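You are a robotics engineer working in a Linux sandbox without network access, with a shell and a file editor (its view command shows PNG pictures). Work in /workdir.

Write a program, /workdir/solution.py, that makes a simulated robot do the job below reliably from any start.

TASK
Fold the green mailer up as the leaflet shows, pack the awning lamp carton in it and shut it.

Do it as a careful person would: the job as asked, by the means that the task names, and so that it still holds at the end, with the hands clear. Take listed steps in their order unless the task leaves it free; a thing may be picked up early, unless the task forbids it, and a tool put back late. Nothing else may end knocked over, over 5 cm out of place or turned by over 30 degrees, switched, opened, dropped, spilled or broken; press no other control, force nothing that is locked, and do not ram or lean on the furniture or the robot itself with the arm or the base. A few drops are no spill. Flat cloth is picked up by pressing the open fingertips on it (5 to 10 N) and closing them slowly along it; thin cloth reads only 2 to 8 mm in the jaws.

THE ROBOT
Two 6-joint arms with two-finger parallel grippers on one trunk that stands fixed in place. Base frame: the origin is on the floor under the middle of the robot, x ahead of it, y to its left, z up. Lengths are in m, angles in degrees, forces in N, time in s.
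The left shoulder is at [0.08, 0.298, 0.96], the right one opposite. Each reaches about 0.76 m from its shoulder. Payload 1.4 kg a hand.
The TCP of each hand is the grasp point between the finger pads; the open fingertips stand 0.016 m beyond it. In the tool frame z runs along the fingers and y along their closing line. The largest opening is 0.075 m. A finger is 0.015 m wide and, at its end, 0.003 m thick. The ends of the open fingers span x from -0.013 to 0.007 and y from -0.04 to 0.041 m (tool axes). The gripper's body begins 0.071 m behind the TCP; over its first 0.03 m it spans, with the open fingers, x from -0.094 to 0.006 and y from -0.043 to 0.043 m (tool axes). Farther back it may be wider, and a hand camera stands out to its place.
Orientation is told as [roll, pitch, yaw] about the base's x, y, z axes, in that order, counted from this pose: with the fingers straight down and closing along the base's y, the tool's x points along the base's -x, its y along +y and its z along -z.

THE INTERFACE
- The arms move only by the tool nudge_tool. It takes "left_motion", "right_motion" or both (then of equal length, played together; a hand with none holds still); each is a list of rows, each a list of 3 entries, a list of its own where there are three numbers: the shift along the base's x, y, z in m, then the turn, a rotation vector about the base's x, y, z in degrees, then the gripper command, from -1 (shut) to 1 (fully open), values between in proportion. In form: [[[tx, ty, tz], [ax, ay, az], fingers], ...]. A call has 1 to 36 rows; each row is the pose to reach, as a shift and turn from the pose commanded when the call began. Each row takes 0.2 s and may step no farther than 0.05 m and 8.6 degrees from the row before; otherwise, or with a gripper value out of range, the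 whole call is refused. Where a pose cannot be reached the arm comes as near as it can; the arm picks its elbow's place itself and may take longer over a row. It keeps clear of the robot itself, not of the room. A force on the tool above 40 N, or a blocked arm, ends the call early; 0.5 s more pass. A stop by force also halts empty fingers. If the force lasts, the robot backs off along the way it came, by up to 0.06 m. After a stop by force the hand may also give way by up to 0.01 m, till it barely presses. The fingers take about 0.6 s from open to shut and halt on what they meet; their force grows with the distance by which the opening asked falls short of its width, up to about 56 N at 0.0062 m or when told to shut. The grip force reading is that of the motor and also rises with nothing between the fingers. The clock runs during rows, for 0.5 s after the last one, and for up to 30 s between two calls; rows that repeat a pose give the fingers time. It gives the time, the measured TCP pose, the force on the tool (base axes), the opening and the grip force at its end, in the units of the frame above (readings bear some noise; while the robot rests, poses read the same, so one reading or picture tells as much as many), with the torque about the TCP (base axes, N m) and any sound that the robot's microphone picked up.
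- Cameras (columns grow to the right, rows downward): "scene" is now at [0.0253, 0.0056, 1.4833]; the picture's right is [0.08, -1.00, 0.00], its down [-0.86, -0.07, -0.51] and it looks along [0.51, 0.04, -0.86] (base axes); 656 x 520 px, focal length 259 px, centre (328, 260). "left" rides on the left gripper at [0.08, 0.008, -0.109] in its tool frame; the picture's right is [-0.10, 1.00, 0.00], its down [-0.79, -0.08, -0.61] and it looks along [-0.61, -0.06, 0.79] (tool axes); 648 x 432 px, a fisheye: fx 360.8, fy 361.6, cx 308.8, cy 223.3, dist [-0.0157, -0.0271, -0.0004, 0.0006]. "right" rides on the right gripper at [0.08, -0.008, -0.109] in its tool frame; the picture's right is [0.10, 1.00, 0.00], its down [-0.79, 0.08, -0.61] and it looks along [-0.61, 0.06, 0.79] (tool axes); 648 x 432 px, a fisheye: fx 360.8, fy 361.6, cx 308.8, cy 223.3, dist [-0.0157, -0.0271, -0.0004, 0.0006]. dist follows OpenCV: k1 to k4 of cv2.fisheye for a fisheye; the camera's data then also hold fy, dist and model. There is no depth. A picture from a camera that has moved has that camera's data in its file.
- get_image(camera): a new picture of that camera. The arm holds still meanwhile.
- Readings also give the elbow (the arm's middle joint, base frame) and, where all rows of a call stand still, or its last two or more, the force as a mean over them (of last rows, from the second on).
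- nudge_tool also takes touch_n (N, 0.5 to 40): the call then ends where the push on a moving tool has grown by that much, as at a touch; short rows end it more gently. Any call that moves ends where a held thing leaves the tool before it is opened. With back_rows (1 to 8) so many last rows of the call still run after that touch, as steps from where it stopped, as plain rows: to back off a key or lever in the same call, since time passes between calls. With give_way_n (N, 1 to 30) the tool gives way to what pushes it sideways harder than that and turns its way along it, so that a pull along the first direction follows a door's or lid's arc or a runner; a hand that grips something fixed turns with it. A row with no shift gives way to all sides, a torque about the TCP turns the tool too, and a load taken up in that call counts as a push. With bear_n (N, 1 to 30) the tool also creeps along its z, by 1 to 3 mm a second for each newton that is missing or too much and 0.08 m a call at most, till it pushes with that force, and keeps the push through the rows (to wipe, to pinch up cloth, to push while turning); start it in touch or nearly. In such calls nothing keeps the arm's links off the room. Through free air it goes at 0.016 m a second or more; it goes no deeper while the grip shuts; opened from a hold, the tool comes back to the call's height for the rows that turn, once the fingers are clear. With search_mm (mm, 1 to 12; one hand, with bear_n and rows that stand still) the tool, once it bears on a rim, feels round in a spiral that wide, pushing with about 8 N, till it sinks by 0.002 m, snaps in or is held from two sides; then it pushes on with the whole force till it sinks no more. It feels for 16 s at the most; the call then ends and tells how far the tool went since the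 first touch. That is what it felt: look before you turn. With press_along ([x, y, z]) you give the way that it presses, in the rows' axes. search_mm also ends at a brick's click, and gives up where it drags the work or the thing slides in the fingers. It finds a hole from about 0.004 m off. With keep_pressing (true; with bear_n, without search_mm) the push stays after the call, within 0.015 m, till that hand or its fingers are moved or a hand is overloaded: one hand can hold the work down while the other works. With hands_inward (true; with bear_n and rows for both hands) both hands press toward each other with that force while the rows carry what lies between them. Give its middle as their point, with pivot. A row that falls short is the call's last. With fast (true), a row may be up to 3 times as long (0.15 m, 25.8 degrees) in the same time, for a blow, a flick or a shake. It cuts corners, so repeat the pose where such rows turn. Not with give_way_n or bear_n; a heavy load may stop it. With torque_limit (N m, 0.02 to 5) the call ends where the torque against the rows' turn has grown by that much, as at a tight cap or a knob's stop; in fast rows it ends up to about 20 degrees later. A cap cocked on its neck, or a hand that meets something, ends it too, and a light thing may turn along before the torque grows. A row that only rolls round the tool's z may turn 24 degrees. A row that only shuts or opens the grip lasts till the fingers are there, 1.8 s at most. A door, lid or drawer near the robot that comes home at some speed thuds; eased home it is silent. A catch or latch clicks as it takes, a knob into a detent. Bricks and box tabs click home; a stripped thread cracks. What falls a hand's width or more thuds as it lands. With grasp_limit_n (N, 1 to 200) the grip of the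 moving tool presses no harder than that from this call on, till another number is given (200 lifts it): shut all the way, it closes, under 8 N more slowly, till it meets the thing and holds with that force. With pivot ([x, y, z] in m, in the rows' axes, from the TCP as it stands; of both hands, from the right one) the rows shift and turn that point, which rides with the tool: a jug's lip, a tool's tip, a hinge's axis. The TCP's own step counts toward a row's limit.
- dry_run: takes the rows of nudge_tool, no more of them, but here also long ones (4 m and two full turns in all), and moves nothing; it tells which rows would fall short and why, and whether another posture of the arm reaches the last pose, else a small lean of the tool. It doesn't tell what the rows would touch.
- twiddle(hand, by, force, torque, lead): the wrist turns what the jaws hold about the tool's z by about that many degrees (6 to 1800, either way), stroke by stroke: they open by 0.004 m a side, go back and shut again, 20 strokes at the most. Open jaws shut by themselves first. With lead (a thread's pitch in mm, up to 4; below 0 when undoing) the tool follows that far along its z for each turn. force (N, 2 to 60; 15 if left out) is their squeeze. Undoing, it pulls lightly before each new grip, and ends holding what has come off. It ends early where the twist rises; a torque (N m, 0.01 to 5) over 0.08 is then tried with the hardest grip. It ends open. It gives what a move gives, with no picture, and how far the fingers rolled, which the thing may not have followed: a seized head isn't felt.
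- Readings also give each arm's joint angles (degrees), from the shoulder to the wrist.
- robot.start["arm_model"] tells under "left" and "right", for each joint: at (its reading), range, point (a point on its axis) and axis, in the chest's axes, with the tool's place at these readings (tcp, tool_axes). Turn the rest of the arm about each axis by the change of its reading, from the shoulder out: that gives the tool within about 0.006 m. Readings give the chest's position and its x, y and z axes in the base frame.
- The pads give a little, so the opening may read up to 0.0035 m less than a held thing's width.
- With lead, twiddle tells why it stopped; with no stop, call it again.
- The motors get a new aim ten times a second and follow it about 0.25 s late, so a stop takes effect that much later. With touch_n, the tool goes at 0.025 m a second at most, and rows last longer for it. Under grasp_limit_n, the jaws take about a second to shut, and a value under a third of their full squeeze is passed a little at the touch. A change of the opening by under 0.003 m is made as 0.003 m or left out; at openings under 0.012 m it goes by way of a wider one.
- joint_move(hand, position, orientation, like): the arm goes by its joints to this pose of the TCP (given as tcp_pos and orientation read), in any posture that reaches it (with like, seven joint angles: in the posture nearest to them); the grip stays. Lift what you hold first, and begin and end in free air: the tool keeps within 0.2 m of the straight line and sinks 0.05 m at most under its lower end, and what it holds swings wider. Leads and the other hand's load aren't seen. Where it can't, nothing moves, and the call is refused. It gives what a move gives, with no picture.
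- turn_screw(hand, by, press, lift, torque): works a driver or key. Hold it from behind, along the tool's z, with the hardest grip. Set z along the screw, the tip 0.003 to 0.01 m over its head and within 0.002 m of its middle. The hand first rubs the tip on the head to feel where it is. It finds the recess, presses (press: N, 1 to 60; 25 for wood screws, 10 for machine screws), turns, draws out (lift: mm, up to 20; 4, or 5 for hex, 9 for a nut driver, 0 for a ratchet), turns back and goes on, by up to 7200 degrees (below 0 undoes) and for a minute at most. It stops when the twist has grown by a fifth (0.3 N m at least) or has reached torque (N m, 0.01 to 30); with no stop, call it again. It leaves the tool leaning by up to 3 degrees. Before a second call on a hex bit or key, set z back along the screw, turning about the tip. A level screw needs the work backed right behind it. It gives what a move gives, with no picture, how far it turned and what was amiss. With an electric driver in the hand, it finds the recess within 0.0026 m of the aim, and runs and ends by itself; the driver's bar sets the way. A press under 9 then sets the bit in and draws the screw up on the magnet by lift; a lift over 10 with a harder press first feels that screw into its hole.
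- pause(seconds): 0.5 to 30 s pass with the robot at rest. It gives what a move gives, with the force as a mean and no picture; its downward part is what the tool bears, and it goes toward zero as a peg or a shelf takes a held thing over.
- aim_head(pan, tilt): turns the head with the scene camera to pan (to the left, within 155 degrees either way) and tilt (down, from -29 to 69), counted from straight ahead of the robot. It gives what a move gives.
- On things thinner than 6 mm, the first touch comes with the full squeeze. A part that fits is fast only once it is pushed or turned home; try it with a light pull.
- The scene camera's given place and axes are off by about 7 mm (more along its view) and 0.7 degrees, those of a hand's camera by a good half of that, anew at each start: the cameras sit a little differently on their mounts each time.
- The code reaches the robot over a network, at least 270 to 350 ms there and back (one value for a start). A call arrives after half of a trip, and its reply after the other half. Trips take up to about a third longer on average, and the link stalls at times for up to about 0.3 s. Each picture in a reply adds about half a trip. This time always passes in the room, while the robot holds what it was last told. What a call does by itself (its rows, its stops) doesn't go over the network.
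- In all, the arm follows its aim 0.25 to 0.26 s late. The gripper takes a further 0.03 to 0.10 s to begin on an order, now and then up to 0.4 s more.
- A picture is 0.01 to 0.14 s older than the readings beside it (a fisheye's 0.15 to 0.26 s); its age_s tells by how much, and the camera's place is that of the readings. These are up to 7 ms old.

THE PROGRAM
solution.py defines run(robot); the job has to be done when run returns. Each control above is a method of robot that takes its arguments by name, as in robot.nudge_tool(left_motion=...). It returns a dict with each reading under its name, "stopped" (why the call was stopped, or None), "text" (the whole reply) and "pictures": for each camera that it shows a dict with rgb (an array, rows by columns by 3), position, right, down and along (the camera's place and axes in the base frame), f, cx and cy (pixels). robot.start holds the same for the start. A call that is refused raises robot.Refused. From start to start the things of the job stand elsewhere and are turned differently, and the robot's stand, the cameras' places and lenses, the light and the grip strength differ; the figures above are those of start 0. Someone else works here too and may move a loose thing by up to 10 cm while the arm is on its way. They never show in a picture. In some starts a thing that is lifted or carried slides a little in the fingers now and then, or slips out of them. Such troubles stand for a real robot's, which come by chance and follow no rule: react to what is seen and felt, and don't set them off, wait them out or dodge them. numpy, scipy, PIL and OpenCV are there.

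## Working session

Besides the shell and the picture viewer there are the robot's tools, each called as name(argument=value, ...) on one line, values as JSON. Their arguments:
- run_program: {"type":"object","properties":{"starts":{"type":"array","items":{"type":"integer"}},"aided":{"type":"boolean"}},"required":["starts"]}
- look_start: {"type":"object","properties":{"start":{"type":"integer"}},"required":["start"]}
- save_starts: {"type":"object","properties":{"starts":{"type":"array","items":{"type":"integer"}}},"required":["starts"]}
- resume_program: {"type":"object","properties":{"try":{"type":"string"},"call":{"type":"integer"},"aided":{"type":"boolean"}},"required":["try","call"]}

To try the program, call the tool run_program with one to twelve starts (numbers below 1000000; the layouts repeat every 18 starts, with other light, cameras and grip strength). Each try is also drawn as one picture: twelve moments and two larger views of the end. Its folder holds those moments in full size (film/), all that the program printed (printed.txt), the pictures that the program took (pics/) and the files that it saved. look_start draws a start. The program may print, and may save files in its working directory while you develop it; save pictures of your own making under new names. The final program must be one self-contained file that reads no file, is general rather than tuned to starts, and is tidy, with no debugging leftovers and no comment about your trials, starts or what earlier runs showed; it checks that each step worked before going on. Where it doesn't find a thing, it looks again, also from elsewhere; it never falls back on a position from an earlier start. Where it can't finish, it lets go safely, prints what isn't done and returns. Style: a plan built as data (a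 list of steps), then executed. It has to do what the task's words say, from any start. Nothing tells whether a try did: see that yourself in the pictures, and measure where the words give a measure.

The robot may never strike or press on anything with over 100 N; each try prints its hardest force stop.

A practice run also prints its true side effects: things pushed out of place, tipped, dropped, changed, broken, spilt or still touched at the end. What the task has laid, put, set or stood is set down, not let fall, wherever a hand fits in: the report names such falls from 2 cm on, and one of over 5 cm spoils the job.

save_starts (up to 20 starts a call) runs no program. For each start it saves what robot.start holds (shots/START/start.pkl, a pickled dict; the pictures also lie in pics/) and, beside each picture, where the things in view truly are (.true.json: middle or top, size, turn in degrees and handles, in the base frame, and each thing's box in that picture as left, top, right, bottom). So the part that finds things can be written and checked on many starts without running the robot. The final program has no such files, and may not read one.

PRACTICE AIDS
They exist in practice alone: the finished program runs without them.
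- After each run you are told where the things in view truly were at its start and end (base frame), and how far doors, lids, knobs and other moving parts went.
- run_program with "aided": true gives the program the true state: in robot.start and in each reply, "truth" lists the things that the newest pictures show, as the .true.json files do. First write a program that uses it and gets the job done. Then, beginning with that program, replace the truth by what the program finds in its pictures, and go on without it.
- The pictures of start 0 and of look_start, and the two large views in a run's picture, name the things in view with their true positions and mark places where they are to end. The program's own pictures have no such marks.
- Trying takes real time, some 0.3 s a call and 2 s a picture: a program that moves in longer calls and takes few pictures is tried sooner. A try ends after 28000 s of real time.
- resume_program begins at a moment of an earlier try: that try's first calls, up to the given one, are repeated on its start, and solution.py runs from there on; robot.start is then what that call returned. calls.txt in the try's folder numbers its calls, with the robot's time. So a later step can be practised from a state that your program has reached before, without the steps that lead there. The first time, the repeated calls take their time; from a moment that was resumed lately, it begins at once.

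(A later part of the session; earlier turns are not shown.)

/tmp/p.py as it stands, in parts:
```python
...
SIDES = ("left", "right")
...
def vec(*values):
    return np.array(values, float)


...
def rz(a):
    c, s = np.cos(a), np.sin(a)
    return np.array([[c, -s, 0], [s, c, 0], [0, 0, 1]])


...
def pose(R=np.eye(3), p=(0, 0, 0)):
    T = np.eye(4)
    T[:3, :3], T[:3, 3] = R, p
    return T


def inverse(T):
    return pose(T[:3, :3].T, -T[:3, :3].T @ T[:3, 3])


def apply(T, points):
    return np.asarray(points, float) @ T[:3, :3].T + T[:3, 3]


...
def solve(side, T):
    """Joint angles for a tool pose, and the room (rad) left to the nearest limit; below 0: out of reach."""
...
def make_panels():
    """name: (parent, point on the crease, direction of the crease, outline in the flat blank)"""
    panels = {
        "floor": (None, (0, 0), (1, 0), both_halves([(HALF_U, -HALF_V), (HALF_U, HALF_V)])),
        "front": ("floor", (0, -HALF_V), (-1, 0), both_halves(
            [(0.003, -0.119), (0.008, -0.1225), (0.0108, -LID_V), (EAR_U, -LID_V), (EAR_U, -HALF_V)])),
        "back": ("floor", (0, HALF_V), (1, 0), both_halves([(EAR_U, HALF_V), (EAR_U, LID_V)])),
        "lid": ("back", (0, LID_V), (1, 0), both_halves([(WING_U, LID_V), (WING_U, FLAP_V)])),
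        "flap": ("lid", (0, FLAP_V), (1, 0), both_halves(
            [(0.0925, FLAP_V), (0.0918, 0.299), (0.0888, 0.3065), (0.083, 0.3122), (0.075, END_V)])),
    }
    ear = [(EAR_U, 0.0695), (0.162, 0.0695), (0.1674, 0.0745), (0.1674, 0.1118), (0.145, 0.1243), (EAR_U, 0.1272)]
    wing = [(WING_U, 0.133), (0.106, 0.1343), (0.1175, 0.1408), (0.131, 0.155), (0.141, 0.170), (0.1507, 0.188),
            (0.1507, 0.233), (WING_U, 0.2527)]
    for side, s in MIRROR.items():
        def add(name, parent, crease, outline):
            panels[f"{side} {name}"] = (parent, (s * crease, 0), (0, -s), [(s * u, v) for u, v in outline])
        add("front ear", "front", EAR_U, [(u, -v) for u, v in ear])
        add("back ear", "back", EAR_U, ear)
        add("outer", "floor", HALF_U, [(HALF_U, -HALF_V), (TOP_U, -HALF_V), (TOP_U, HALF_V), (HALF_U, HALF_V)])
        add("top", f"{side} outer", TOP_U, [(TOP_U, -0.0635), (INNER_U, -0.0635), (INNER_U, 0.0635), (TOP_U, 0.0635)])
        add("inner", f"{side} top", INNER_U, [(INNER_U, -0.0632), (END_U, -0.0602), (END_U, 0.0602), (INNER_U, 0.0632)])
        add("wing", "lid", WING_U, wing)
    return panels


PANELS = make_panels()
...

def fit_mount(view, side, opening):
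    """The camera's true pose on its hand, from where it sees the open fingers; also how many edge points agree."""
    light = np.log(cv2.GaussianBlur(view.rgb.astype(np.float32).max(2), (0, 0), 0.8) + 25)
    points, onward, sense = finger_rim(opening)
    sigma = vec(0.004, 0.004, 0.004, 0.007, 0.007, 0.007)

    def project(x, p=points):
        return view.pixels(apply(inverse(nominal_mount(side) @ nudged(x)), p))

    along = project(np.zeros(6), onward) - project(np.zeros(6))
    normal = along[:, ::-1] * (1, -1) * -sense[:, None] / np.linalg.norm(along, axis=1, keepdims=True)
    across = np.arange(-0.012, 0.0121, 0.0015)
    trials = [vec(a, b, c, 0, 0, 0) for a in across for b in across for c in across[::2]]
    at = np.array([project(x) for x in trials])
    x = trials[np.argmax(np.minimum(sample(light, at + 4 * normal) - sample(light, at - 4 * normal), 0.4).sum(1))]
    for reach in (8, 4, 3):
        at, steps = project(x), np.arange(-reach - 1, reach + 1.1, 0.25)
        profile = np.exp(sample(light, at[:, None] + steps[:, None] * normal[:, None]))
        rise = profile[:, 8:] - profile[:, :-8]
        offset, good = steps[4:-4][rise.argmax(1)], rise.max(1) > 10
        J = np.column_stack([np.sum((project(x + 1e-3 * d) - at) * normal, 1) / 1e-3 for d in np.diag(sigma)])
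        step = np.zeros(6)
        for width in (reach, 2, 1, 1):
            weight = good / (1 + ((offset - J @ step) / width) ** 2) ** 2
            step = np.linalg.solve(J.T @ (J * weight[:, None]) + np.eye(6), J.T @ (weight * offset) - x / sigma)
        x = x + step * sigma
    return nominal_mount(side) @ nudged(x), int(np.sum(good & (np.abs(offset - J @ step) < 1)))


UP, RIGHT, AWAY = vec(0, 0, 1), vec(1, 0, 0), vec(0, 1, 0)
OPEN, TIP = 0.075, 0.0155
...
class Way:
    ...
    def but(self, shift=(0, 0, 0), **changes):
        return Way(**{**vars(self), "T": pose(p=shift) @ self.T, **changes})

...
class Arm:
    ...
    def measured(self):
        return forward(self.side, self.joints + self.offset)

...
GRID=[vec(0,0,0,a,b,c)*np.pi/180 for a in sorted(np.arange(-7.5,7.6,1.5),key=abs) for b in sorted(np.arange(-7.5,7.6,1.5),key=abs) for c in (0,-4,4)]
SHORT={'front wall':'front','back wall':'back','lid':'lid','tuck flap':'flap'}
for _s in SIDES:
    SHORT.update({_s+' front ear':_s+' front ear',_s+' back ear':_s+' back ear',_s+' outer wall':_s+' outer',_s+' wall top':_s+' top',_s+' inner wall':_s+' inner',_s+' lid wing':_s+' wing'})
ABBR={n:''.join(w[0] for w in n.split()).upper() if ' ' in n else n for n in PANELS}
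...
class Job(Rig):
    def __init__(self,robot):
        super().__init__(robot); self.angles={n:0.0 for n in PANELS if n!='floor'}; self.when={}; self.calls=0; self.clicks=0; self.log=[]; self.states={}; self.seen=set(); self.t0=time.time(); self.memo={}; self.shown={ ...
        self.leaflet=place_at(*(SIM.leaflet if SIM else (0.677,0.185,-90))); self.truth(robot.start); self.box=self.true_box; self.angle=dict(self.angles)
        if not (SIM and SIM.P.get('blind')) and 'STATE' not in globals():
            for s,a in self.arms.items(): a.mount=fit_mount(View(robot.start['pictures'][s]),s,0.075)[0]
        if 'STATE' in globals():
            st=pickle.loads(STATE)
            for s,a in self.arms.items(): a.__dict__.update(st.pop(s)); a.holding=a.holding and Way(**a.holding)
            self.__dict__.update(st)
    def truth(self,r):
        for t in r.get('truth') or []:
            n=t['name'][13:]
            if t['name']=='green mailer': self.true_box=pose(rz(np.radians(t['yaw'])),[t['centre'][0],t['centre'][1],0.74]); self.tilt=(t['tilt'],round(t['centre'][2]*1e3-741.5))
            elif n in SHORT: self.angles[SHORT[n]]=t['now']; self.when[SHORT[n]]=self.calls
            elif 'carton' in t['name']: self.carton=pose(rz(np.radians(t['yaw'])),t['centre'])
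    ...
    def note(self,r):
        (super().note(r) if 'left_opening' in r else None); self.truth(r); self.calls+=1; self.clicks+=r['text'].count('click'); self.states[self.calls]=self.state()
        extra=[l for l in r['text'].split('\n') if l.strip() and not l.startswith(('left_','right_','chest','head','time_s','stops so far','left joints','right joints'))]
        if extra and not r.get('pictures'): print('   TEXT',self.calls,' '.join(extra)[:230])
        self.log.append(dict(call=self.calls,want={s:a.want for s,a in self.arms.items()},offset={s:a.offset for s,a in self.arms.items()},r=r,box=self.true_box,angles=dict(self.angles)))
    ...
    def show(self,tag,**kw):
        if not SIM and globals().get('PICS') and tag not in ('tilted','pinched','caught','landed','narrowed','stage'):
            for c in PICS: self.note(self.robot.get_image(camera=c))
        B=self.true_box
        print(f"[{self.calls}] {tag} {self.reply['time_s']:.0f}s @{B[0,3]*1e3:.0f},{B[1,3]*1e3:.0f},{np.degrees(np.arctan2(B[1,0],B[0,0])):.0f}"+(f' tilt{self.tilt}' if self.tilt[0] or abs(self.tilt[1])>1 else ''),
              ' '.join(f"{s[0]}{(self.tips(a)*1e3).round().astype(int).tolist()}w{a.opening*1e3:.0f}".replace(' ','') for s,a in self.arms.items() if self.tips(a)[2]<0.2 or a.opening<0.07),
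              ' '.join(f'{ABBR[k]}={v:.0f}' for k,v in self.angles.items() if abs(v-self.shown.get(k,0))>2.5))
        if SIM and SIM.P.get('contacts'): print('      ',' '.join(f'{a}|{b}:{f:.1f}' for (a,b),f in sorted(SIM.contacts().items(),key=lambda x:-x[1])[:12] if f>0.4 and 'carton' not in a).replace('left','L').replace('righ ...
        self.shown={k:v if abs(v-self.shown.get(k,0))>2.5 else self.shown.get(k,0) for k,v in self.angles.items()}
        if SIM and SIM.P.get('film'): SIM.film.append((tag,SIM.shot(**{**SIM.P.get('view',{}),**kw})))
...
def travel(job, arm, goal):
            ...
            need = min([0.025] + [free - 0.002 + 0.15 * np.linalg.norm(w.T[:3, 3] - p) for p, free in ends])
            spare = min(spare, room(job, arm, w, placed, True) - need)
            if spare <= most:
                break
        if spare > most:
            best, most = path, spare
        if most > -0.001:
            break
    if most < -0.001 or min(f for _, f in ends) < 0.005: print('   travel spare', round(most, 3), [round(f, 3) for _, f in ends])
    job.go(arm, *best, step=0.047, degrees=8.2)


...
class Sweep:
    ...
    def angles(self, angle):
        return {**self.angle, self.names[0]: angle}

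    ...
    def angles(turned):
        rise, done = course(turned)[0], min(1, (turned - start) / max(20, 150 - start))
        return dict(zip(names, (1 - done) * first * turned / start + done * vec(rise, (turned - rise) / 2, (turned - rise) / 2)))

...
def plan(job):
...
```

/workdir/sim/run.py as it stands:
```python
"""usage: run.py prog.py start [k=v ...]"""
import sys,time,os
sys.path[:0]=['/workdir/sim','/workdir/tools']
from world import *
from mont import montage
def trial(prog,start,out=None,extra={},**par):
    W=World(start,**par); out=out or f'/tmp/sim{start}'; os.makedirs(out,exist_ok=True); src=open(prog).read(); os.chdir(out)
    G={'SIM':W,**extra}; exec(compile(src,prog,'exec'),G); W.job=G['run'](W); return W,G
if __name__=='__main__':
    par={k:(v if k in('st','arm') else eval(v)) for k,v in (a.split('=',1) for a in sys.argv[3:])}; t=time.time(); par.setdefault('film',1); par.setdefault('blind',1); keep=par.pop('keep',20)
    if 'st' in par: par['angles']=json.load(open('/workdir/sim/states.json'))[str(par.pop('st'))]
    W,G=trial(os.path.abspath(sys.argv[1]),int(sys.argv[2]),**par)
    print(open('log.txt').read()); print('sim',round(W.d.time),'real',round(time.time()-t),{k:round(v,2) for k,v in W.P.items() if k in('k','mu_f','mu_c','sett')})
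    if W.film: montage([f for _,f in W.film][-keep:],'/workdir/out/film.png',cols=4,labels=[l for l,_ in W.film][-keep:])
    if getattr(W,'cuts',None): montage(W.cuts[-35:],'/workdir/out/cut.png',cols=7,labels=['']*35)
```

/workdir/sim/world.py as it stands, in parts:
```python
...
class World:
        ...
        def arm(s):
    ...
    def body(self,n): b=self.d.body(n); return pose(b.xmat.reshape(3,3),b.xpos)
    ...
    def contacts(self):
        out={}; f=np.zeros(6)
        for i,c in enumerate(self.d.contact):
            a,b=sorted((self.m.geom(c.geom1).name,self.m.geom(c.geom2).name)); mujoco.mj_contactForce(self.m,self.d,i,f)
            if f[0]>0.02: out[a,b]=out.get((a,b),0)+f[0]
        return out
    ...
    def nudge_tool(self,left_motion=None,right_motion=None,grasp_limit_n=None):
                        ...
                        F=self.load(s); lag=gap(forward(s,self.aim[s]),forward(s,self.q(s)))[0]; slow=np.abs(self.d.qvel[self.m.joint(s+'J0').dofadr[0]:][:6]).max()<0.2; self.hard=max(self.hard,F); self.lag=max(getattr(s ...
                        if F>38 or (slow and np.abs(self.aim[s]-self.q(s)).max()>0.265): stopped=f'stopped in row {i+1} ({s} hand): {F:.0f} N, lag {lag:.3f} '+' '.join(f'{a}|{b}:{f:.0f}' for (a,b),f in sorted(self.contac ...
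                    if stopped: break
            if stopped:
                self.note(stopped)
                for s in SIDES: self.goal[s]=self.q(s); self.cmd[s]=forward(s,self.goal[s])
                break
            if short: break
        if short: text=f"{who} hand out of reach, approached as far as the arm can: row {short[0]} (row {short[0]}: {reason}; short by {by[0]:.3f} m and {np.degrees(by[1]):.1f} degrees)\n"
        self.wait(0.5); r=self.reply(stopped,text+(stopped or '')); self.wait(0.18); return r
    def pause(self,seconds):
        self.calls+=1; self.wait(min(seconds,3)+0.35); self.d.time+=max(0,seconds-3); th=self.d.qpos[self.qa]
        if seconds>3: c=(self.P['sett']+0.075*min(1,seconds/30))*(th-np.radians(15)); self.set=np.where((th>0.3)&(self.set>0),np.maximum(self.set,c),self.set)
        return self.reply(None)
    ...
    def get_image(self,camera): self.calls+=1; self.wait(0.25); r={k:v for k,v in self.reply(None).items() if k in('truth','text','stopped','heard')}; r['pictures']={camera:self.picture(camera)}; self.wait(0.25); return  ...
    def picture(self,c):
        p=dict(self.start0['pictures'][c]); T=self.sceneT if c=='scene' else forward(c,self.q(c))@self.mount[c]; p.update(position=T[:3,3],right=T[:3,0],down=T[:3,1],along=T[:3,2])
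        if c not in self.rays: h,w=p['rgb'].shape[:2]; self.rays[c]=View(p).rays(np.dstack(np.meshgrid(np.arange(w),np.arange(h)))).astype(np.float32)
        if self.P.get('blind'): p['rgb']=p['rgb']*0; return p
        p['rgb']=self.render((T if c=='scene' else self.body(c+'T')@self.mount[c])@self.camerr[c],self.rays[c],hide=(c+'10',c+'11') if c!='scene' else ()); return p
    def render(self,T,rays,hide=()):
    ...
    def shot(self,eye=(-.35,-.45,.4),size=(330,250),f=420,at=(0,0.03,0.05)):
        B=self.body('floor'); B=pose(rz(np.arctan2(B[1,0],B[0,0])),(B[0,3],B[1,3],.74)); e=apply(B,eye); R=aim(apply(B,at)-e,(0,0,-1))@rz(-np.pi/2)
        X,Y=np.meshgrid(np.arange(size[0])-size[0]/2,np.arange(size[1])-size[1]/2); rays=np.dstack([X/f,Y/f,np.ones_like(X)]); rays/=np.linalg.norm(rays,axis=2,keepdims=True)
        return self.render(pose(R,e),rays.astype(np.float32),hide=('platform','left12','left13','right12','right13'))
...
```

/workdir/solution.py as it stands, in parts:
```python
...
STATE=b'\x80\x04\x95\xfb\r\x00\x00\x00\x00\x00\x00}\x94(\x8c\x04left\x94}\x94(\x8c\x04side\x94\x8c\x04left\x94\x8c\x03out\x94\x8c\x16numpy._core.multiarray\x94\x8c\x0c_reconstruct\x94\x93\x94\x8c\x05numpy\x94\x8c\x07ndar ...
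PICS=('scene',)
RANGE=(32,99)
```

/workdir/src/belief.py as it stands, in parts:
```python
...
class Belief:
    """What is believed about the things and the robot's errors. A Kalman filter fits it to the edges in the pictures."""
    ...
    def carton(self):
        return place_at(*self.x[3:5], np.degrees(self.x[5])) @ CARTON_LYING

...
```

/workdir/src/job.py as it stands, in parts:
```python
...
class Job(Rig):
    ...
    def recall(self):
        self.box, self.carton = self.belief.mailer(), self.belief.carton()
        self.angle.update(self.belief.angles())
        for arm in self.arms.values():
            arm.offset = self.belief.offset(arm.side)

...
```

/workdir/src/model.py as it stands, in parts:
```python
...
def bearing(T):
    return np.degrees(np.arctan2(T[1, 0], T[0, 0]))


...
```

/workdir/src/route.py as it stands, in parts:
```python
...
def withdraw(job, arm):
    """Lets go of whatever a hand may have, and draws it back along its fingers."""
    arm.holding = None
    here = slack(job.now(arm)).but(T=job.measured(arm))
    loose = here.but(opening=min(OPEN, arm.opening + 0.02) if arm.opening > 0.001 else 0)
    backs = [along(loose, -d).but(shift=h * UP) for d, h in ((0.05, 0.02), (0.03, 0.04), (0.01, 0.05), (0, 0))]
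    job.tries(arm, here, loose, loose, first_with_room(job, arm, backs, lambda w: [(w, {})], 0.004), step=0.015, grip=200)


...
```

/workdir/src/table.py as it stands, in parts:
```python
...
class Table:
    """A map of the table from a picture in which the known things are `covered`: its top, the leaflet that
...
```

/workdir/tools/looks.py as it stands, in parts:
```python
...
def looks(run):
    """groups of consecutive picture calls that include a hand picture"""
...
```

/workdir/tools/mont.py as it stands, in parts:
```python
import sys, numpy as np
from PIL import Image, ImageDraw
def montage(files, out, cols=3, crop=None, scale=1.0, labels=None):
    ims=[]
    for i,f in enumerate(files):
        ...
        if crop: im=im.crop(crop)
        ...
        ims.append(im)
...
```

```bash
cd /workdir; cat > exp/dev.py <<'E'


# ---- development wrapper
import pickle,time,zlib,base64,traceback
np.set_printoptions(precision=4, suppress=True, linewidth=170)
_out=open('log.txt','w'); _print=print
def print(*a): _out.write(' '.join(map(str,a))+'\n'); _out.flush()
SIM=globals().get('SIM')
SHORT={'front wall':'front','back wall':'back','lid':'lid','tuck flap':'flap'}
for _s in SIDES:
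    SHORT.update({_s+' front ear':_s+' front ear',_s+' back ear':_s+' back ear',_s+' outer wall':_s+' outer',_s+' wall top':_s+' top',_s+' inner wall':_s+' inner',_s+' lid wing':_s+' wing'})
ABBR={n:''.join(w[0] for w in n.split()).upper() if ' ' in n else n for n in PANELS}
class D:
    job=None; calls=0; box=None; carton=None; angles={}; tilt=(0,0); shown={}; log=[]; states={}; looks=[]; t=0; planned=None; plan=None; when={}; t0=time.time(); counts=[]; ctilt=0
def observe(r):
    D.t=r.get('time_s',D.t)
    for t in r.get('truth') or []:
        n=t['name'][13:]
        if t['name']=='green mailer': D.box=pose(rz(np.radians(t['yaw'])),[t['centre'][0],t['centre'][1],0.74]); D.tilt=(t['tilt'],round(t['centre'][2]*1e3-741.5))
        elif n in SHORT: D.angles[SHORT[n]]=t['now']; D.when[SHORT[n]]=D.calls
        elif 'carton' in t['name']: D.carton=pose(rz(np.radians(t['yaw'])),t['centre']); D.ctilt=t['tilt']
class Spy:
    def __init__(self,robot): self._r=robot; self.Refused=robot.Refused; self.start=robot.start; observe(robot.start)
    def __getattr__(self,name):
        def call(**kw):
            r=getattr(self._r,name)(**kw); D.calls+=1; observe(r)
            extra=[l for l in r['text'].split('\n') if l.strip() and not l.startswith(('left_','right_','chest','head','time_s','stops so far','left joints','right joints'))]
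            if extra and not r.get('pictures'): print('   TEXT',D.calls,' '.join(extra).replace('out of reach, approached as far as the arm can','SHORT').replace('; the commanded pose is now the measured one','')[:230])
            if not SIM: D.log.append(dict(call=D.calls,name=name,kw=kw,r={k:v for k,v in r.items() if k!='pictures'},want={s:(a.want,a.offset,a.push) for s,a in D.job.arms.items()}))
            return r
        return call
def mm(v): return str((np.asarray(v)*1e3).round().astype(int).tolist()).replace(' ','')
def where(T): return f'{T[0,3]*1e3:.0f},{T[1,3]*1e3:.0f},{bearing(T):.0f}'
def trace(tag,*more):
    job=D.job; B=job.box if D.box is None else D.box; angles=D.angles or job.angle
    def tip(a): return apply(inverse(B)@(SIM.body(a.side+'T') if SIM else a.measured()),vec(0,0,TIP))
    text=' '.join(map(str,(tag,*more)))
    if tag in('option','travel spare','plan','aside','packing'): return print('     ',text)
    print(('' if tag=='==' else '  ')+f"{text} [{D.calls}] {D.t:.0f}s @{where(B)}"+(f' tilt{D.tilt}' if D.tilt[0] or abs(D.tilt[1])>1 else ''),
          '' if tag=='==' else ' '.join(f"{s[0]}{mm(tip(a))}w{a.opening*1e3:.0f}" for s,a in job.arms.items() if tip(a)[2]<0.12 or a.opening<0.07),
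          ' '.join(f'{ABBR[k]}={v:.0f}' for k,v in angles.items() if abs(v-D.shown.get(k,0))>2.5))
    if SIM and SIM.P.get('contacts'): print('      ',' '.join(f'{a}|{b}:{f:.1f}' for (a,b),f in sorted(SIM.contacts().items(),key=lambda x:-x[1])[:12] if f>0.4 and 'carton' not in a).replace('left','L').replace('right','R'))
    D.shown={k:v if abs(v-D.shown.get(k,0))>2.5 else D.shown.get(k,0) for k,v in angles.items()}
    if SIM and SIM.P.get('film'): SIM.film.append((text[:28],SIM.shot(**SIM.P.get('view',{}))))
    if not SIM and tag in globals().get('PICS',()): [job.robot.get_image(camera=c) for c in ('scene','left','right')]
def freeze(job):
    return pickle.dumps(dict(arms={s:vars(a) for s,a in job.arms.items()},belief=vars(job.belief),mounts=job.mounts,places=job.places,clicks=job.clicks,calls=D.calls))
def thaw(job,st):
    st=pickle.loads(st)
    for s,a in job.arms.items(): vars(a).update(st['arms'][s])
    vars(job.belief).update(st['belief']); job.mounts,job.places,job.clicks,D.calls=st['mounts'],st['places'],st['clicks'],st['calls']; job.recall()
_init,_look,_absorb,_do_step,_make_plan,_survey,_run,_find=Job.__init__,Job.look,Belief.absorb,do_step,make_plan,survey,run,Job.find_again
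def init(self,robot): D.job=self; _init(self,robot)
def absorb(self,view): n=_absorb(self,view); D.counts.append(n); return n
def look(self,*arms):
    D.counts=[]; before=freeze(self); c0=D.calls
    if SIM and SIM.P.get('blind'):
        self.pause(0.2); b=self.belief; b.ranges={}; b.x[:3]=*D.box[:2,3],np.radians(bearing(D.box)); b.x[3:6]=*D.carton[:2,3],np.radians(bearing(D.carton))
        for n,k in CREASE_AT.items():
            if n not in b.fixed: b.x[k]=np.radians(D.angles[n])
        for a in arms: b.x[JOINTS_AT[a.side][0]]=solve(a.side,pose(p=SIM.rng.normal(0,SIM.P.get('err',0),3))@SIM.body(a.side+'T'))[0]-a.joints
        self.recall(); return True
    ok=_look(self,*arms); text=''
    D.looks.append(dict(call=c0,before=before,after=freeze(self),sides=[a.side for a in arms],box=D.box,carton=D.carton,angles=dict(D.angles),when=dict(D.when)))
    if D.box is not None:
        E=inverse(D.box)@self.box; text=f'box{mm(E[:2,3])}{bearing(E):+.0f} '
        if self.belief.carton_on_table and D.carton is not None: E=inverse(inverse(D.box)@D.carton)@inverse(self.box)@self.carton; text+=f'carton{mm(E[:2,3])}{(bearing(E)+90)%180-90:+.0f} '
        if SIM: text+=' '.join(a.side[0]+mm(apply(inverse(self.box)@a.measured(),TIP*UP)-apply(inverse(D.box)@SIM.body(a.side+'T'),TIP*UP)) for a in arms)+' '
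        text+=' '.join(f'{ABBR[n]}:{self.angle[n]:.0f}/{v:.0f}' for n,v in D.angles.items() if abs(self.angle[n]-v)>4 and D.when[n]>c0)
    else: text=f'@{where(self.box)}'
    print('    look',c0,''.join(a.side[0] for a in arms),str(D.counts).replace(' ',''),text,'' if ok else 'MOVED'); return ok
Job.__init__,Job.look,Belief.absorb=init,look,absorb
def survey(job):
    if 'STATE' not in globals(): return _survey(job)
    S=pickle.loads(zlib.decompress(base64.b85decode(STATE))); job.table=Table.__new__(Table); vars(job.table).update(S['table']); thaw(job,S['planned']); D.resume=S
def make_plan(job):
    D.planned=freeze(job); D.plan=_make_plan(job); D.index={id(s):(i,k) for i,(_,st) in enumerate(D.plan) for k,s in enumerate(st)}; D.full=list(D.plan); D.skip=None
    if 'STATE' in globals():
        i,k=globals().get('AT') or D.resume['at']; thaw(job,D.resume['state']); D.skip=[id(s) for s in D.plan[i][1][:k]]; del D.plan[:i]
    if SIM and 'upto' in SIM.P: del D.plan[SIM.P['upto']:]
    return D.plan
def do_step(job,step):
    if D.skip and id(step)==D.skip[0]: return D.skip.pop(0)
    i=len(D.full)-len(D.plan); D.states.setdefault(D.calls,(( i,[id(s) for s in D.full[i][1]].index(id(step))) if not (SIM and 'upto' in SIM.P) else None,freeze(job)))
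    if SIM and hasattr(SIM,'onstep'): SIM.onstep(D,job)
    return _do_step(job,step)
_recover=recover
def recover(job):
    trace('RECOVER'); D.recovered=getattr(D,'recovered',0)+1
    if D.recovered>(SIM.P.get('recover',9) if SIM else globals().get('RECOVERIES',4)): raise KeyError('too many failures')
    _recover(job)
def run(robot):
    if 'STATE' in globals(): globals()['fit_mount']=lambda *a: None; robot.start['pictures']={s:None for s in SIDES}; _V=View; globals()['View']=lambda p,*a: p and _V(p,*a)
    try: _run(Spy(robot))
    except Exception: print(traceback.format_exc()[-900:])
    job=D.job; B=job.box if D.box is None else D.box
    if D.carton is not None: print('END',' '.join(f'{ABBR[k]}={v:.0f}' for k,v in D.angles.items() if 'ear' not in k and 'top' not in k),'carton',mm((inverse(B)@D.carton)[:3,3]),round(bearing(inverse(B)@D.carton)),f'{D.t:.0f}s')
    if not SIM: pickle.dump(dict(log=D.log,states=D.states,looks=D.looks,planned=D.planned,table=job.table and vars(job.table)),open('log.pkl','wb')); print('real',round(time.time()-D.t0),'cpu',round(time.process_time()))
    return job
E
cat > tools/bx.sh <<'E'
#!/bin/bash
# usage: bx.sh out.py [extra files...] : development build
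o=$1; shift; cd /workdir; cat src/{kin,cam,model,body,sight,belief,mount,table,motion,job,route,hands,folds,lid,carton,plan}.py exp/dev.py "$@" > $o
E
cat > tools/final.sh <<'E'
#!/bin/bash
# the finished program -> $1
cd /workdir; cat src/{head,kin,cam,model,body,sight,belief,mount,table,motion,job,route,hands,folds,lid,carton,plan}.py | grep -v '^ *\(if .*: \)\?trace(' > $1
E
chmod +x tools/*.sh; cat > src/head.py <<'E'
"""Folds the mailer up, packs the carton in it and shuts it."""
E
tools/bx.sh /tmp/p.py; time python3 sim/run.py /tmp/p.py 7 film=1 blind=0 upto=1 2>&1 | tail -50
```

```text
    look 22 l [478,253] box[-1,-2]-0 carton[-3,-1]-1 l[0,1,0]  
== drag l left back ear [24] 37s @346,199,-88  LBE=12
    look 26 l [503,270] box[0,-3]-0 carton[-3,-1]-0 l[2,0,0]  
  pinched [30] 49s @342,195,-90 tilt(1, 2) l[-133,93,30]w0 back=-4 lid=4 LBE=45
drag: the jaws have missed the card
    look 31 l [319,97] box[-4,5]-1 carton[-7,-3]+1 l[8,-8,-5] back:-0/-5 LBE:11/32 RW:0/8 MOVED
== drag l left back ear [33] 52s @320,255,-99 tilt(12, 45)  flap=3 LBE=32 RI=3 RW=8
    look 34 l [505,180] box[-1,-1]-0 carton[-4,-3]-0 l[1,0,-1] LBE:17/22 RW:0/5 
  pinched [38] 60s @325,246,-99 l[-125,93,32]w2 back=-0 lid=1 LBE=57 RW=3
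   TEXT 39 stopped in row 2 (left hand): 39 N, lag 0.010 L back ear|L4:74 L back ear|L1:46 back|table:24 lid|table:8 L wing|table:5 W[30.8 18.3  2.3 -4.2  7.2 -4. ]
drag: the mailer has slipped from the jaws
    look 40 l [335,119] box[-5,3]+0 carton[-5,-15]-1 l[8,-3,-6] back:-0/-5 LBE:55/46 RW:0/8 MOVED
lay the blank out and start its side panels: drag has not worked
  RECOVER [42] 64s @320,284,-105 tilt(13, 47) l[-126,92,100]w0 back=-5 LBE=46 RBE=3 RT=3 RW=8
    look 44  [332] box[-7,2]-1 carton[-5,-6]+0  back:-0/-5 LBE:75/45 RW:0/8 MOVED
    look 47 lr [420,260,256] box[-2,-3]-1 carton[-4,-3]+0 l[2,1,-1] r[1,1,-2] LBE:76/29 RFE:-0/4 
== park r [50] 76s @318,290,-106  back=1 LBE=29 RFE=4 RW=4
== drag l left back ear [51] 82s @318,290,-106  
    look 53 l [474,204] box[-1,-3]-0 carton[-4,-4]-0 l[1,2,-2] LBE:76/29 RFE:0/4 
  pinched [57] 91s @319,287,-106 l[-121,92,27]w2 LBE=58
    look 58 l [485,200] box[-2,-3]-0 carton[-4,-5]-0 l[0,1,-1]  
  dragged [60] 93s @353,176,-90 l[-120,92,27]w2 
    look 61 l [488,203] box[-1,-3]-0 carton[-4,-5]-0 l[1,1,-2]  
  dragged [63] 95s @347,169,-90 tilt(1, 1) l[-119,93,27]w2 back=-2
    look 64 l [492,248] box[-1,-4]-0 carton[-5,-3]+0 l[1,1,-1] LBE:75/31 
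== pry l left inner [66] 98s @345,159,-91  LBE=31
    look 67 l [480,197] box[0,-4]-0 carton[-4,-4]+0 l[0,2,0] LBE:70/31 
    look 70 l [477,166] box[0,-4]-0 carton[-4,-4]+1 l[0,2,-1] LBE:68/31 
  landed [73] 108s @345,159,-91 l[-208,-1,4]w75 
  caught 11 38 12 [75] 111s @345,159,-90 l[-210,-1,6]w58 LI=5
  tilted [76] 114s @345,159,-90 l[-201,-1,23]w57 LI=40
    look 77 l [480,204] box[0,-4]-0 carton[-4,-4]+0 l[0,1,0] LBE:68/31 
== pry l right back ear [79] 116s @345,160,-90  LI=14
    look 80 l [291,153] box[1,-3]-0 carton[-3,-5]+0 l[-1,1,-1] LBE:68/31 
    look 83 l [316,153] box[1,-3]-0 carton[-2,-4]-0 l[-1,0,-1] LBE:68/31 
  landed [86] 127s @345,160,-90 l[134,92,2]w75 
  caught 11 38 0 [88] 130s @345,161,-91 l[137,93,6]w59 RBE=9
  tilted [89] 133s @344,161,-91 l[129,93,23]w59 RBE=43 RT=0
    look 90 l [320,144] box[1,-3]-1 carton[-5,-3]-0 l[-1,1,0] LBE:69/30 
== pry l right inner [92] 135s @342,173,-90  RBE=13
    look 93 l [378,144] box[1,-3]-1 carton[-5,-4]-0 l[0,1,1] LBE:68/30 
    look 96 l [381,137] box[1,-4]-1 carton[-5,-4]-0 l[0,0,1] LBE:68/30 
  landed [99] 144s @342,173,-90 l[206,-1,3]w75 
  caught 11 38 0 [101] 148s @342,172,-90 l[209,-1,6]w59 RI=8
  tilted [102] 151s @342,172,-90 l[202,0,23]w58 RT=3 RI=37
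    look 103 l [310,133] box[2,-4]-1 carton[-4,-4]+0 l[0,1,0] LBE:68/31 
The mailer is folded, packed and shut.
END front=1 back=0 lid=-0 flap=2 LO=1 LI=15 LW=1 RO=-0 RI=21 RW=3 carton [293,463,16] 30 160s

sim 160 real 31 {'k': 1.11, 'mu_f': 0.61, 'mu_c': 0.48, 'sett': 0.58}
real	0m32.300s
user	0m46.569s
sys	0m0.665s
```

```bash
cd /workdir; python3 - <<'E'
s=open('sim/world.py').read()
s=s.replace("        if self.P.get('blind'): p['rgb']=p['rgb']*0; return p\n","")
open('sim/world.py','w').write(s)
s=open('sim/run.py').read()
s=s.replace("par.setdefault('blind',1)","par.setdefault('blind',0)")
open('sim/run.py','w').write(s)
s=open('src/route.py').read()
s=s.replace("loose = here.but(opening=min(OPEN, arm.opening + 0.02) if arm.opening > 0.001 else 0)","loose = here.but(opening=min(OPEN, arm.opening + 0.016))")
open('src/route.py','w').write(s)
E
cat > tools/sum.sh <<'E'
#!/bin/bash
# usage: sum.sh prog "opts" starts... : one line per start
p=$1; o=$2; shift; shift; export OMP_NUM_THREADS=1 OPENBLAS_NUM_THREADS=1; echo "$@" | tr ' ' '\n' | xargs -P2 -I{} sh -c "python3 /workdir/sim/run.py $p {} $o > /tmp/o{}.txt 2>&1"
for s in "$@"; do python3 /workdir/tools/one.py $s /tmp/o$s.txt; done
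E
cat > tools/one.py <<'E'
import sys,re
L=open(sys.argv[2]).read().split('\n')
fails=[l[:70] for l in L if re.match(r"[a-z][a-z_ ]+: |Not done|Given up|\w*Error",l)]
end=next((l for l in L if l.startswith('END')),''); ok=any(l.startswith('The mailer is') for l in L)
print(sys.argv[1],'OK' if ok else 'FAIL',re.sub(r'(front|back|[LR][OI])=\S+ ','',end[4:]),'|',' | '.join(fails[:int(sys.argv[3]) if len(sys.argv)>3 else 4]),f'(+{len(fails)-4})' if len(fails)>4 else '')
E
tools/bx.sh /tmp/p.py; time tools/sum.sh /tmp/p.py "film=0 recover=2" 7 13; grep -v "^    look" /tmp/o7.txt | cut -c1-170 | tail -130
```

```text
7 FAIL lid=-8 flap=57 LW=101 RW=103 carton [131,628,16] -21 907s | drag: the jaws have missed the card | lock_wall: the left inner wall has not gone down | lock_wall: the left inner wall has not gone down | roll the near side wall in: lock_wall has not worked (+10)
13 OK lid=49 flap=59 LW=103 RW=103 carton [2,-9,19] 179 977s | park: the right hand was stopped | lock_wall: the left tabs have not clicked | lock_wall: the left inner wall has not gone down | roll the near side wall in: lock_wall has not worked (+1)
      option 4 -0.112
      option 2 -0.361
      option 4 -0.112
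      option 2 -0.371
      option 4 0.0
      option 2 -0.307
      option 4 -0.114
      packing -0.307
      option 14 -0.393
      option 14 -0.344
      option 14 -0.411
      option 14 -0.46
      option 14 -0.461
      option 14 -0.357
      option 14 -0.27
      option 14 -0.282
      option 14 -0.212
      aside -0.212
      option 80 -0.194
   TEXT 470 right hand SHORT: row 4 (row 4: right: out of reach [ 12.  95. -76. -94.   4. -71.]; short by 0.000 m and 0.0 degrees)
   TEXT 471 right hand SHORT: row 1 (row 1: right: out of reach [ 11.  95. -75. -97.   3. -71.]; short by 0.000 m and 0.0 degrees)
   TEXT 472 right hand SHORT: row 1 (row 1: right: out of reach [ 11.  96. -75. -97.   2. -71.]; short by 0.000 m and 0.0 degrees)
   TEXT 473 right hand SHORT: row 1 (row 1: right: out of reach [ 11.  97. -76. -97.   1. -72.]; short by 0.000 m and 0.0 degrees)
   TEXT 474 right hand SHORT: row 1 (row 1: right: out of reach [ 10.  96. -76. -97.   1. -72.]; short by 0.000 m and 0.0 degrees)
pack: the right hand was stopped
   TEXT 475 right hand SHORT: row 1 (row 1: right: out of reach [ 10.  96. -76. -97.   1. -72.]; short by 0.000 m and 0.0 degrees)
   TEXT 476 right hand SHORT: row 1 (row 1: right: out of reach [ 10.  96. -76. -97.   1. -72.]; short by 0.000 m and 0.0 degrees)
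   TEXT 477 right hand SHORT: row 1 (row 1: right: out of reach [ 10.  96. -76. -97.   1. -72.]; short by 0.000 m and 0.0 degrees)
== pack r [480] 880s @381,154,-108  
      option 2 -0.469
      option 2 -0.426
      option 2 -0.483
      option 2 -0.538
      option 4 -0.018
      option 2 -0.539
      option 4 -0.103
      option 2 -0.439
      option 4 -0.112
      option 2 -0.36
      option 4 -0.112
      option 2 -0.37
      option 4 0.0
      option 2 -0.304
      option 4 -0.114
      packing -0.304
      option 14 -0.396
      option 14 -0.346
      option 14 -0.414
      option 14 -0.464
      option 14 -0.465
      option 14 -0.36
      option 14 -0.271
      option 14 -0.284
      option 14 -0.211
      aside -0.211
      option 80 -0.195
   TEXT 482 right hand SHORT: row 4 (row 4: right: out of reach [ 11.  95. -76. -93.   2. -72.]; short by 0.000 m and 0.0 degrees)
   TEXT 483 right hand SHORT: row 1 (row 1: right: out of reach [ 10.  95. -76. -96.   2. -72.]; short by 0.000 m and 0.0 degrees)
   TEXT 484 right hand SHORT: row 1 (row 1: right: out of reach [ 10.  96. -76. -97.   2. -72.]; short by 0.000 m and 0.0 degrees)
   TEXT 485 right hand SHORT: row 1 (row 1: right: out of reach [ 10.  96. -76. -97.   2. -73.]; short by 0.000 m and 0.0 degrees)
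   TEXT 486 right hand SHORT: row 1 (row 1: right: out of reach [ 10.  97. -76. -97.   2. -73.]; short by 0.000 m and 0.0 degrees)
pack: the right hand was stopped
   TEXT 487 right hand SHORT: row 1 (row 1: right: out of reach [ 10.  96. -76. -97.   2. -73.]; short by 0.000 m and 0.0 degrees)
   TEXT 488 right hand SHORT: row 1 (row 1: right: out of reach [ 10.  96. -76. -97.   2. -73.]; short by 0.000 m and 0.0 degrees)
   TEXT 489 right hand SHORT: row 1 (row 1: right: out of reach [ 10.  96. -76. -97.   2. -73.]; short by 0.000 m and 0.0 degrees)
== pack r [492] 894s @381,154,-108  
      option 2 -0.469
      option 2 -0.424
      option 2 -0.483
      option 2 -0.54
      option 4 -0.018
      option 2 -0.541
      option 4 -0.103
      option 2 -0.437
      option 4 -0.112
      option 2 -0.357
      option 4 -0.112
      option 2 -0.367
      option 4 0.0
      option 2 -0.299
      option 4 -0.114
      packing -0.299
      option 14 -0.399
      option 14 -0.348
      option 14 -0.417
      option 14 -0.466
      option 14 -0.468
      option 14 -0.362
      option 14 -0.27
      option 14 -0.284
      option 14 -0.21
      aside -0.21
      option 80 -0.196
   TEXT 494 right hand SHORT: row 4 (row 4: right: out of reach [ 10.  95. -76. -93.   2. -72.]; short by 0.000 m and 0.0 degrees)
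   TEXT 495 right hand SHORT: row 1 (row 1: right: out of reach [ 10.  95. -76. -96.   2. -72.]; short by 0.000 m and 0.0 degrees)
   TEXT 496 right hand SHORT: row 1 (row 1: right: out of reach [ 10.  96. -76. -97.   3. -72.]; short by 0.000 m and 0.0 degrees)
   TEXT 497 right hand SHORT: row 1 (row 1: right: out of reach [ 10.  96. -76. -97.   3. -72.]; short by 0.000 m and 0.0 degrees)
   TEXT 498 right hand SHORT: row 1 (row 1: right: out of reach [ 10.  97. -76. -97.   3. -72.]; short by 0.000 m and 0.0 degrees)
pack: the right hand was stopped
   TEXT 499 right hand SHORT: row 1 (row 1: right: out of reach [ 10.  95. -74. -98.   3. -72.]; short by 0.000 m and 0.0 degrees)
   TEXT 500 right hand SHORT: row 1 (row 1: right: out of reach [ 10.  96. -76. -96.   3. -72.]; short by 0.000 m and 0.0 degrees)
   TEXT 501 right hand SHORT: row 1 (row 1: right: out of reach [ 10.  96. -76. -96.   3. -73.]; short by 0.000 m and 0.0 degrees)
pack the carton: pack has not worked
  RECOVER [504] 907s @381,154,-108 r[222,495,121]w16 
worked")
    ~~~~~~^^^^^^^^^^^^^^^^^^^^^^^^^^^^^^^^^^^^^^^^^^^^^^^^^^^^^^^^^^^^^^^^^^^^^
  File "/tmp/p.py", line 907, in expect
    raise Failed(otherwise)
Failed: pack has not worked

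During handling of the above exception, another exception occurred:

Traceback (most recent call last):
  File "/tmp/p.py", line 2239, in run
    try: _run(Spy(robot))
         ~~~~^^^^^^^^^^^^
  File "/tmp/p.py", line 2137, in run
    while plan and do_stage(job, *plan[0]):
                   ~~~~~~~~^^^^^^^^^^^^^^^
  File "/tmp/p.py", line 2128, in do_stage
    recover(job)
    ~~~~~~~^^^^^
  File "/tmp/p.py", line 2235, in recover
    if D.recovered>(SIM.P.get('recover',9) if SIM else globals().get('RECOVERIES',4)): raise KeyError('too many failures')
                                                                                       ^^^^^^^^^^^^^^^^^^^^^^^^^^^^^^^^^^^
KeyError: 'too many failures'

END front=86 back=84 lid=-8 flap=57 LO=90 LI=90 LW=101 RO=90 RI=90 RW=103 carton [131,628,16] -21 907s

sim 908 real 248 {'k': 1.11, 'mu_f': 0.61, 'mu_c': 0.48, 'sett': 0.58}
real	4m9.255s
user	8m6.540s
sys	0m3.407s
```

```bash
cd /workdir; sed -i "s/    if tag in('option','travel spare','plan','aside','packing'): return print('     ',text)/    if tag=='option' and more[0]<15 and sys._getframe(2).f_code.co_name=='carton_move': return\n    if tag in('option','travel spare','plan','aside','packing'): return print('     ',text)/; s/^import pickle,time,zlib/import sys,pickle,time,zlib/" exp/dev.py; grep -n "carton\[" /tmp/o7.txt | sed 's/.*look \([0-9]*\).*\(box[^ ]*\) \(carton[^ ]*\).*/\1 \3/' | awk 'NR%6==0' | tr '\n' ' '; echo; grep -v "^    look\|option" /tmp/o7.txt | cut -c1-150 | sed -n '/== hold_front r/,/== pack/p' | head -90
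```

```text
26 carton[-3,-1]-0 50 carton[-4,-3]+0 75 carton[-4,-3]+0 114 carton[-4,-3]-0 152 carton[-4,-4]+0 193 carton[-3,-5]+1 223 carton[-3,-4]+0 256 carton[-3,-5]+1 286 carton[-8,-4]+1 313 carton[-1,-7]+0 339 carton[0,-8]+0 365 carton[-2,-7]+1 396 carton[-2,-7]+2 430 carton[3,-8]+1 490 carton[0,-8]+1 
== hold_front r [228] 448s @404,177,-90  
  pinched [234] 458s @403,177,-90 r[51,-76,42]w2 
  holds [235] 459s @386,178,-89 r[51,-72,40]w2 front=83 LBE=77 RBE=89 RO=26
== fold_front_ear l [237] 459s @394,179,-89  
  started [242] 468s @394,178,-89 l[-155,-78,31]w0 r[51,-72,40]w2 LFE=13
  stage 63 short 0 gain 1.0 [243] 470s @392,175,-90 l[-140,-44,38]w0 r[52,-72,40]w2 LFE=54
  stage 98 short 1 gain 0.99 [244] 472s @388,171,-91 l[-114,-31,39]w0 r[52,-69,40]w1 LFE=88
  stage 133 short 0 gain 1.02 [245] 474s @388,173,-90 l[-86,-37,35]w0 r[53,-71,40]w2 LFE=125
  stage 168 short 3 gain 1.03 [246] 476s @382,173,-89 l[-72,-46,33]w0 r[52,-71,40]w2 LFE=152
== fold_outer_wall l [249] 479s @395,179,-90  LFE=85
  started [253] 488s @393,181,-90 l[-222,-11,42]w0 r[54,-71,40]w2 LO=8 LT=6 LI=24
  stage 57 short -1 gain 1.0 [254] 490s @392,179,-90 l[-170,-10,91]w0 r[55,-73,40]w2 LO=35 LT=18 LI=34
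  stage 92 short -8 gain 0.98 [255] 492s @389,174,-91 l[-108,-5,66]w0 r[56,-71,40]w2 LFE=97 LBE=98 LT=67 LI=57
== fold_outer_wall l [258] 495s @390,183,-89  LFE=85 LBE=79 LO=17 LT=34 LI=28
  started [262] 503s @393,182,-90 l[-165,-4,37]w0 r[58,-74,40]w0 LO=34
  stage 92 short -3 gain 1.0 [263] 506s @390,172,-91 l[-119,0,64]w0 r[59,-71,40]w1 LFE=89 LBE=94 LO=84 LT=29 LI=24
== stand_back l [266] 508s @395,186,-89  LFE=85 LBE=79 LO=40
  pinched [271] 517s @393,186,-90 l[-114,64,40]w2 r[60,-72,40]w2 LBE=74
  stands (90, 80, 48) [272] 522s @392,188,-88 l[-111,34,24]w2 r[60,-72,40]w2 back=91 LBE=80 LO=4 LT=35 LI=29 RT=27
== set_front r [272] 522s @392,188,-88  
  upright 12 [273] 523s @392,188,-88 l[-111,34,24]w2 r[60,-65,41]w2 front=92 RFE=86 RO=16
  let go [274] 526s @392,188,-88 l[-111,34,24]w2 r[75,-66,118]w30 front=88 RO=25 RI=20
== ease_back l [274] 526s @392,188,-88  
  eased 3.7 [275] 527s @391,188,-87 l[-112,36,26]w2 r[74,-65,118]w30 back=88 LO=13
== lock_wall r [275] 527s @391,188,-87  
  over [279] 540s @389,190,-86 l[-112,36,26]w2 r[87,-13,65]w58 lid=0 LFE=82 LO=18 LT=32 RFE=90 RO=89 RT=46 RI=36
  half [280] 542s @388,190,-86 l[-112,36,26]w2 r[92,-11,39]w43 LI=26 RO=85 RT=72 RI=61
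   TEXT 281 click, click
  squeezed [281] 545s @388,190,-86 l[-112,36,26]w2 r[105,-10,23]w9 front=85 RO=90 RT=90 RI=90
== unpinch l [284] 546s @388,190,-85  LO=13
  let go [285] 549s @387,190,-85 l[-119,4,95]w30 r[105,-10,23]w8 back=84 lid=-6
== lock_wall l [285] 549s @387,190,-85  
  over [289] 560s @400,178,-88 l[-111,-4,71]w58 r[106,-9,23]w8 lid=-2 LFE=96 LBE=94 LO=39 LT=78 LI=45 LW=-3 RW=-3
  half [290] 562s @404,173,-87 l[-122,-7,44]w44 r[105,-9,23]w9 LFE=90 LBE=90 LO=24 LT=80 LI=55
  squeezed [291] 565s @399,179,-87 l[-107,-21,18]w3 r[105,-9,23]w8 LO=9 LT=87 LI=88
lock_wall: the left inner wall has not gone down
== lock_wall l [294] 568s @398,180,-87  lid=-6 LFE=86 LBE=83 LO=23 LT=48 LI=48
  over [298] 577s @400,177,-87 l[-103,-12,62]w64 r[106,-9,23]w8 LBE=86 LO=64 LT=24 LI=73
  half [299] 580s @400,172,-86 l[-103,-13,49]w63 r[106,-10,23]w9 lid=4 LFE=102 LBE=102 LT=31 LI=86
  squeezed [300] 583s @404,170,-86 l[-130,-14,26]w56 r[106,-9,24]w9 LFE=85 LBE=80 LO=42 LT=52 LI=67
lock_wall: the left inner wall has not gone down
roll the near side wall in: lock_wall has not worked
  RECOVER [303] 586s @396,182,-86 l[-116,-20,94]w72 r[106,-9,23]w8 lid=-0 LO=34 LT=46 LI=47
== take_wall r [311] 597s @396,183,-86  
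  pinched [317] 606s @396,184,-85 r[105,-12,33]w9 
== lock_wall l [319] 606s @397,184,-85  
  over [323] 615s @408,173,-86 l[-104,-18,60]w64 r[105,-12,35]w9 lid=5 LBE=85 LO=63 LT=24 LI=75 RW=0
  half [324] 617s @411,169,-86 l[-102,-18,47]w63 r[105,-12,35]w8 lid=-0 LBE=103 LO=66 LT=31 LI=86
  squeezed [325] 620s @421,168,-88 l[-106,-15,39]w63 r[104,-11,35]w9 lid=-4
lock_wall: the left inner wall has not gone down
== lock_wall l [328] 623s @409,181,-86 tilt(1, 1)  lid=3 LBE=82 LO=34 LT=45 LI=51
  over [332] 632s @410,176,-86 tilt(2, 2) l[-103,-14,61]w62 r[105,-11,38]w9 LO=63 LT=25 LI=82 RW=5
  half [333] 635s @411,173,-86 l[-89,-16,48]w61 r[105,-13,36]w9 LFE=88 LBE=113 LO=78 LI=88
  squeezed [334] 638s @414,180,-88 l[-82,-15,38]w60 r[105,-12,36]w9 back=90 LBE=127 LO=86
lock_wall: the left inner wall has not gone down
roll the near side wall in: lock_wall has not worked
  RECOVER [337] 641s @410,184,-86 tilt(1, 1) l[-82,-29,103]w75 r[105,-12,37]w9 back=84 LFE=85 LBE=82 LO=46 LT=21 LI=65
== take_wall r [345] 652s @409,186,-85  lid=-2 LW=-0
  pinched [351] 661s @409,187,-85 r[106,-12,33]w9 
== lock_wall l [353] 661s @409,186,-84  
  over [357] 670s @416,182,-84 l[-89,-19,58]w58 r[105,-12,34]w9 lid=5 LFE=89 LBE=89 LO=86 LT=27 LI=69
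  half [358] 672s @418,183,-85 l[-91,-25,32]w43 r[105,-12,34]w9 LT=51 LI=88
   TEXT 359 click, click
  squeezed [359] 675s @418,183,-85 l[-106,-31,13]w9 r[105,-12,35]w9 LO=90 LT=90
== unpinch l [362] 676s @419,183,-85  LI=91
  let go [363] 680s @420,186,-85 l[-102,-49,91]w30 r[105,-12,35]w9 
== press_top l [363] 680s @420,186,-85  
  pressed [368] 687s @418,182,-85 l[-104,-11,68]w0 r[106,-13,36]w9 lid=-2 flap=-3 LW=4
== stand_by l [369] 688s @417,184,-85  
== move_box r [370] 691s @417,188,-85  
  dragged [374] 693s @387,167,-65 r[105,-12,36]w9 lid=3
  let go [375] 696s @389,167,-66 r[105,-37,111]w30 
== press_top r [377] 696s @389,167,-66  
  pressed [382] 704s @389,167,-66 r[105,-12,68]w0 
== hold_box r [383] 706s @389,167,-66  
  holds [389] 716s @388,167,-66 r[15,-4,6]w0 
== fold_wing l [389] 716s @388,167,-66  
  turned (40, -1, 15) [393] 728s @385,165,-65 l[-92,68,143]w50 r[15,-4,6]w0 lid=6 LW=98
  squeezed [394] 732s @385,165,-65 l[-71,82,142]w4 r[15,-4,6]w0 lid=-1 LW=177
== stand_by r [398] 745s @386,166,-65  lid=2 LW=104
== move_box l [400] 751s @386,166,-65  
  pinched [406] 764s @387,167,-64 l[-53,-68,43]w2 front=88
  dragged [411] 768s @370,141,-108 l[-54,-67,42]w2 lid=-0
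  let go [412] 771s @371,141,-108 l[-83,-65,114]w30 
== hold_box l [414] 771s @371,141,-108  
  holds [421] 783s @371,141,-108 l[-16,-20,5]w0 
== fold_flap r [421] 783s @371,141,-108  
  pinched [427] 792s @373,142,-108 l[-14,-21,6]w0 r[62,103,242]w1 lid=-5 flap=8 RW=0
  folded (-30, 55, -1) [428] 797s @376,143,-107 l[-13,-21,6]w0 r[63,91,179]w2 lid=-27 flap=116
  let go [430] 802s @377,144,-107 l[-13,-21,6]w0 r[113,63,266]w30 lid=-8 flap=55 LW=101
```

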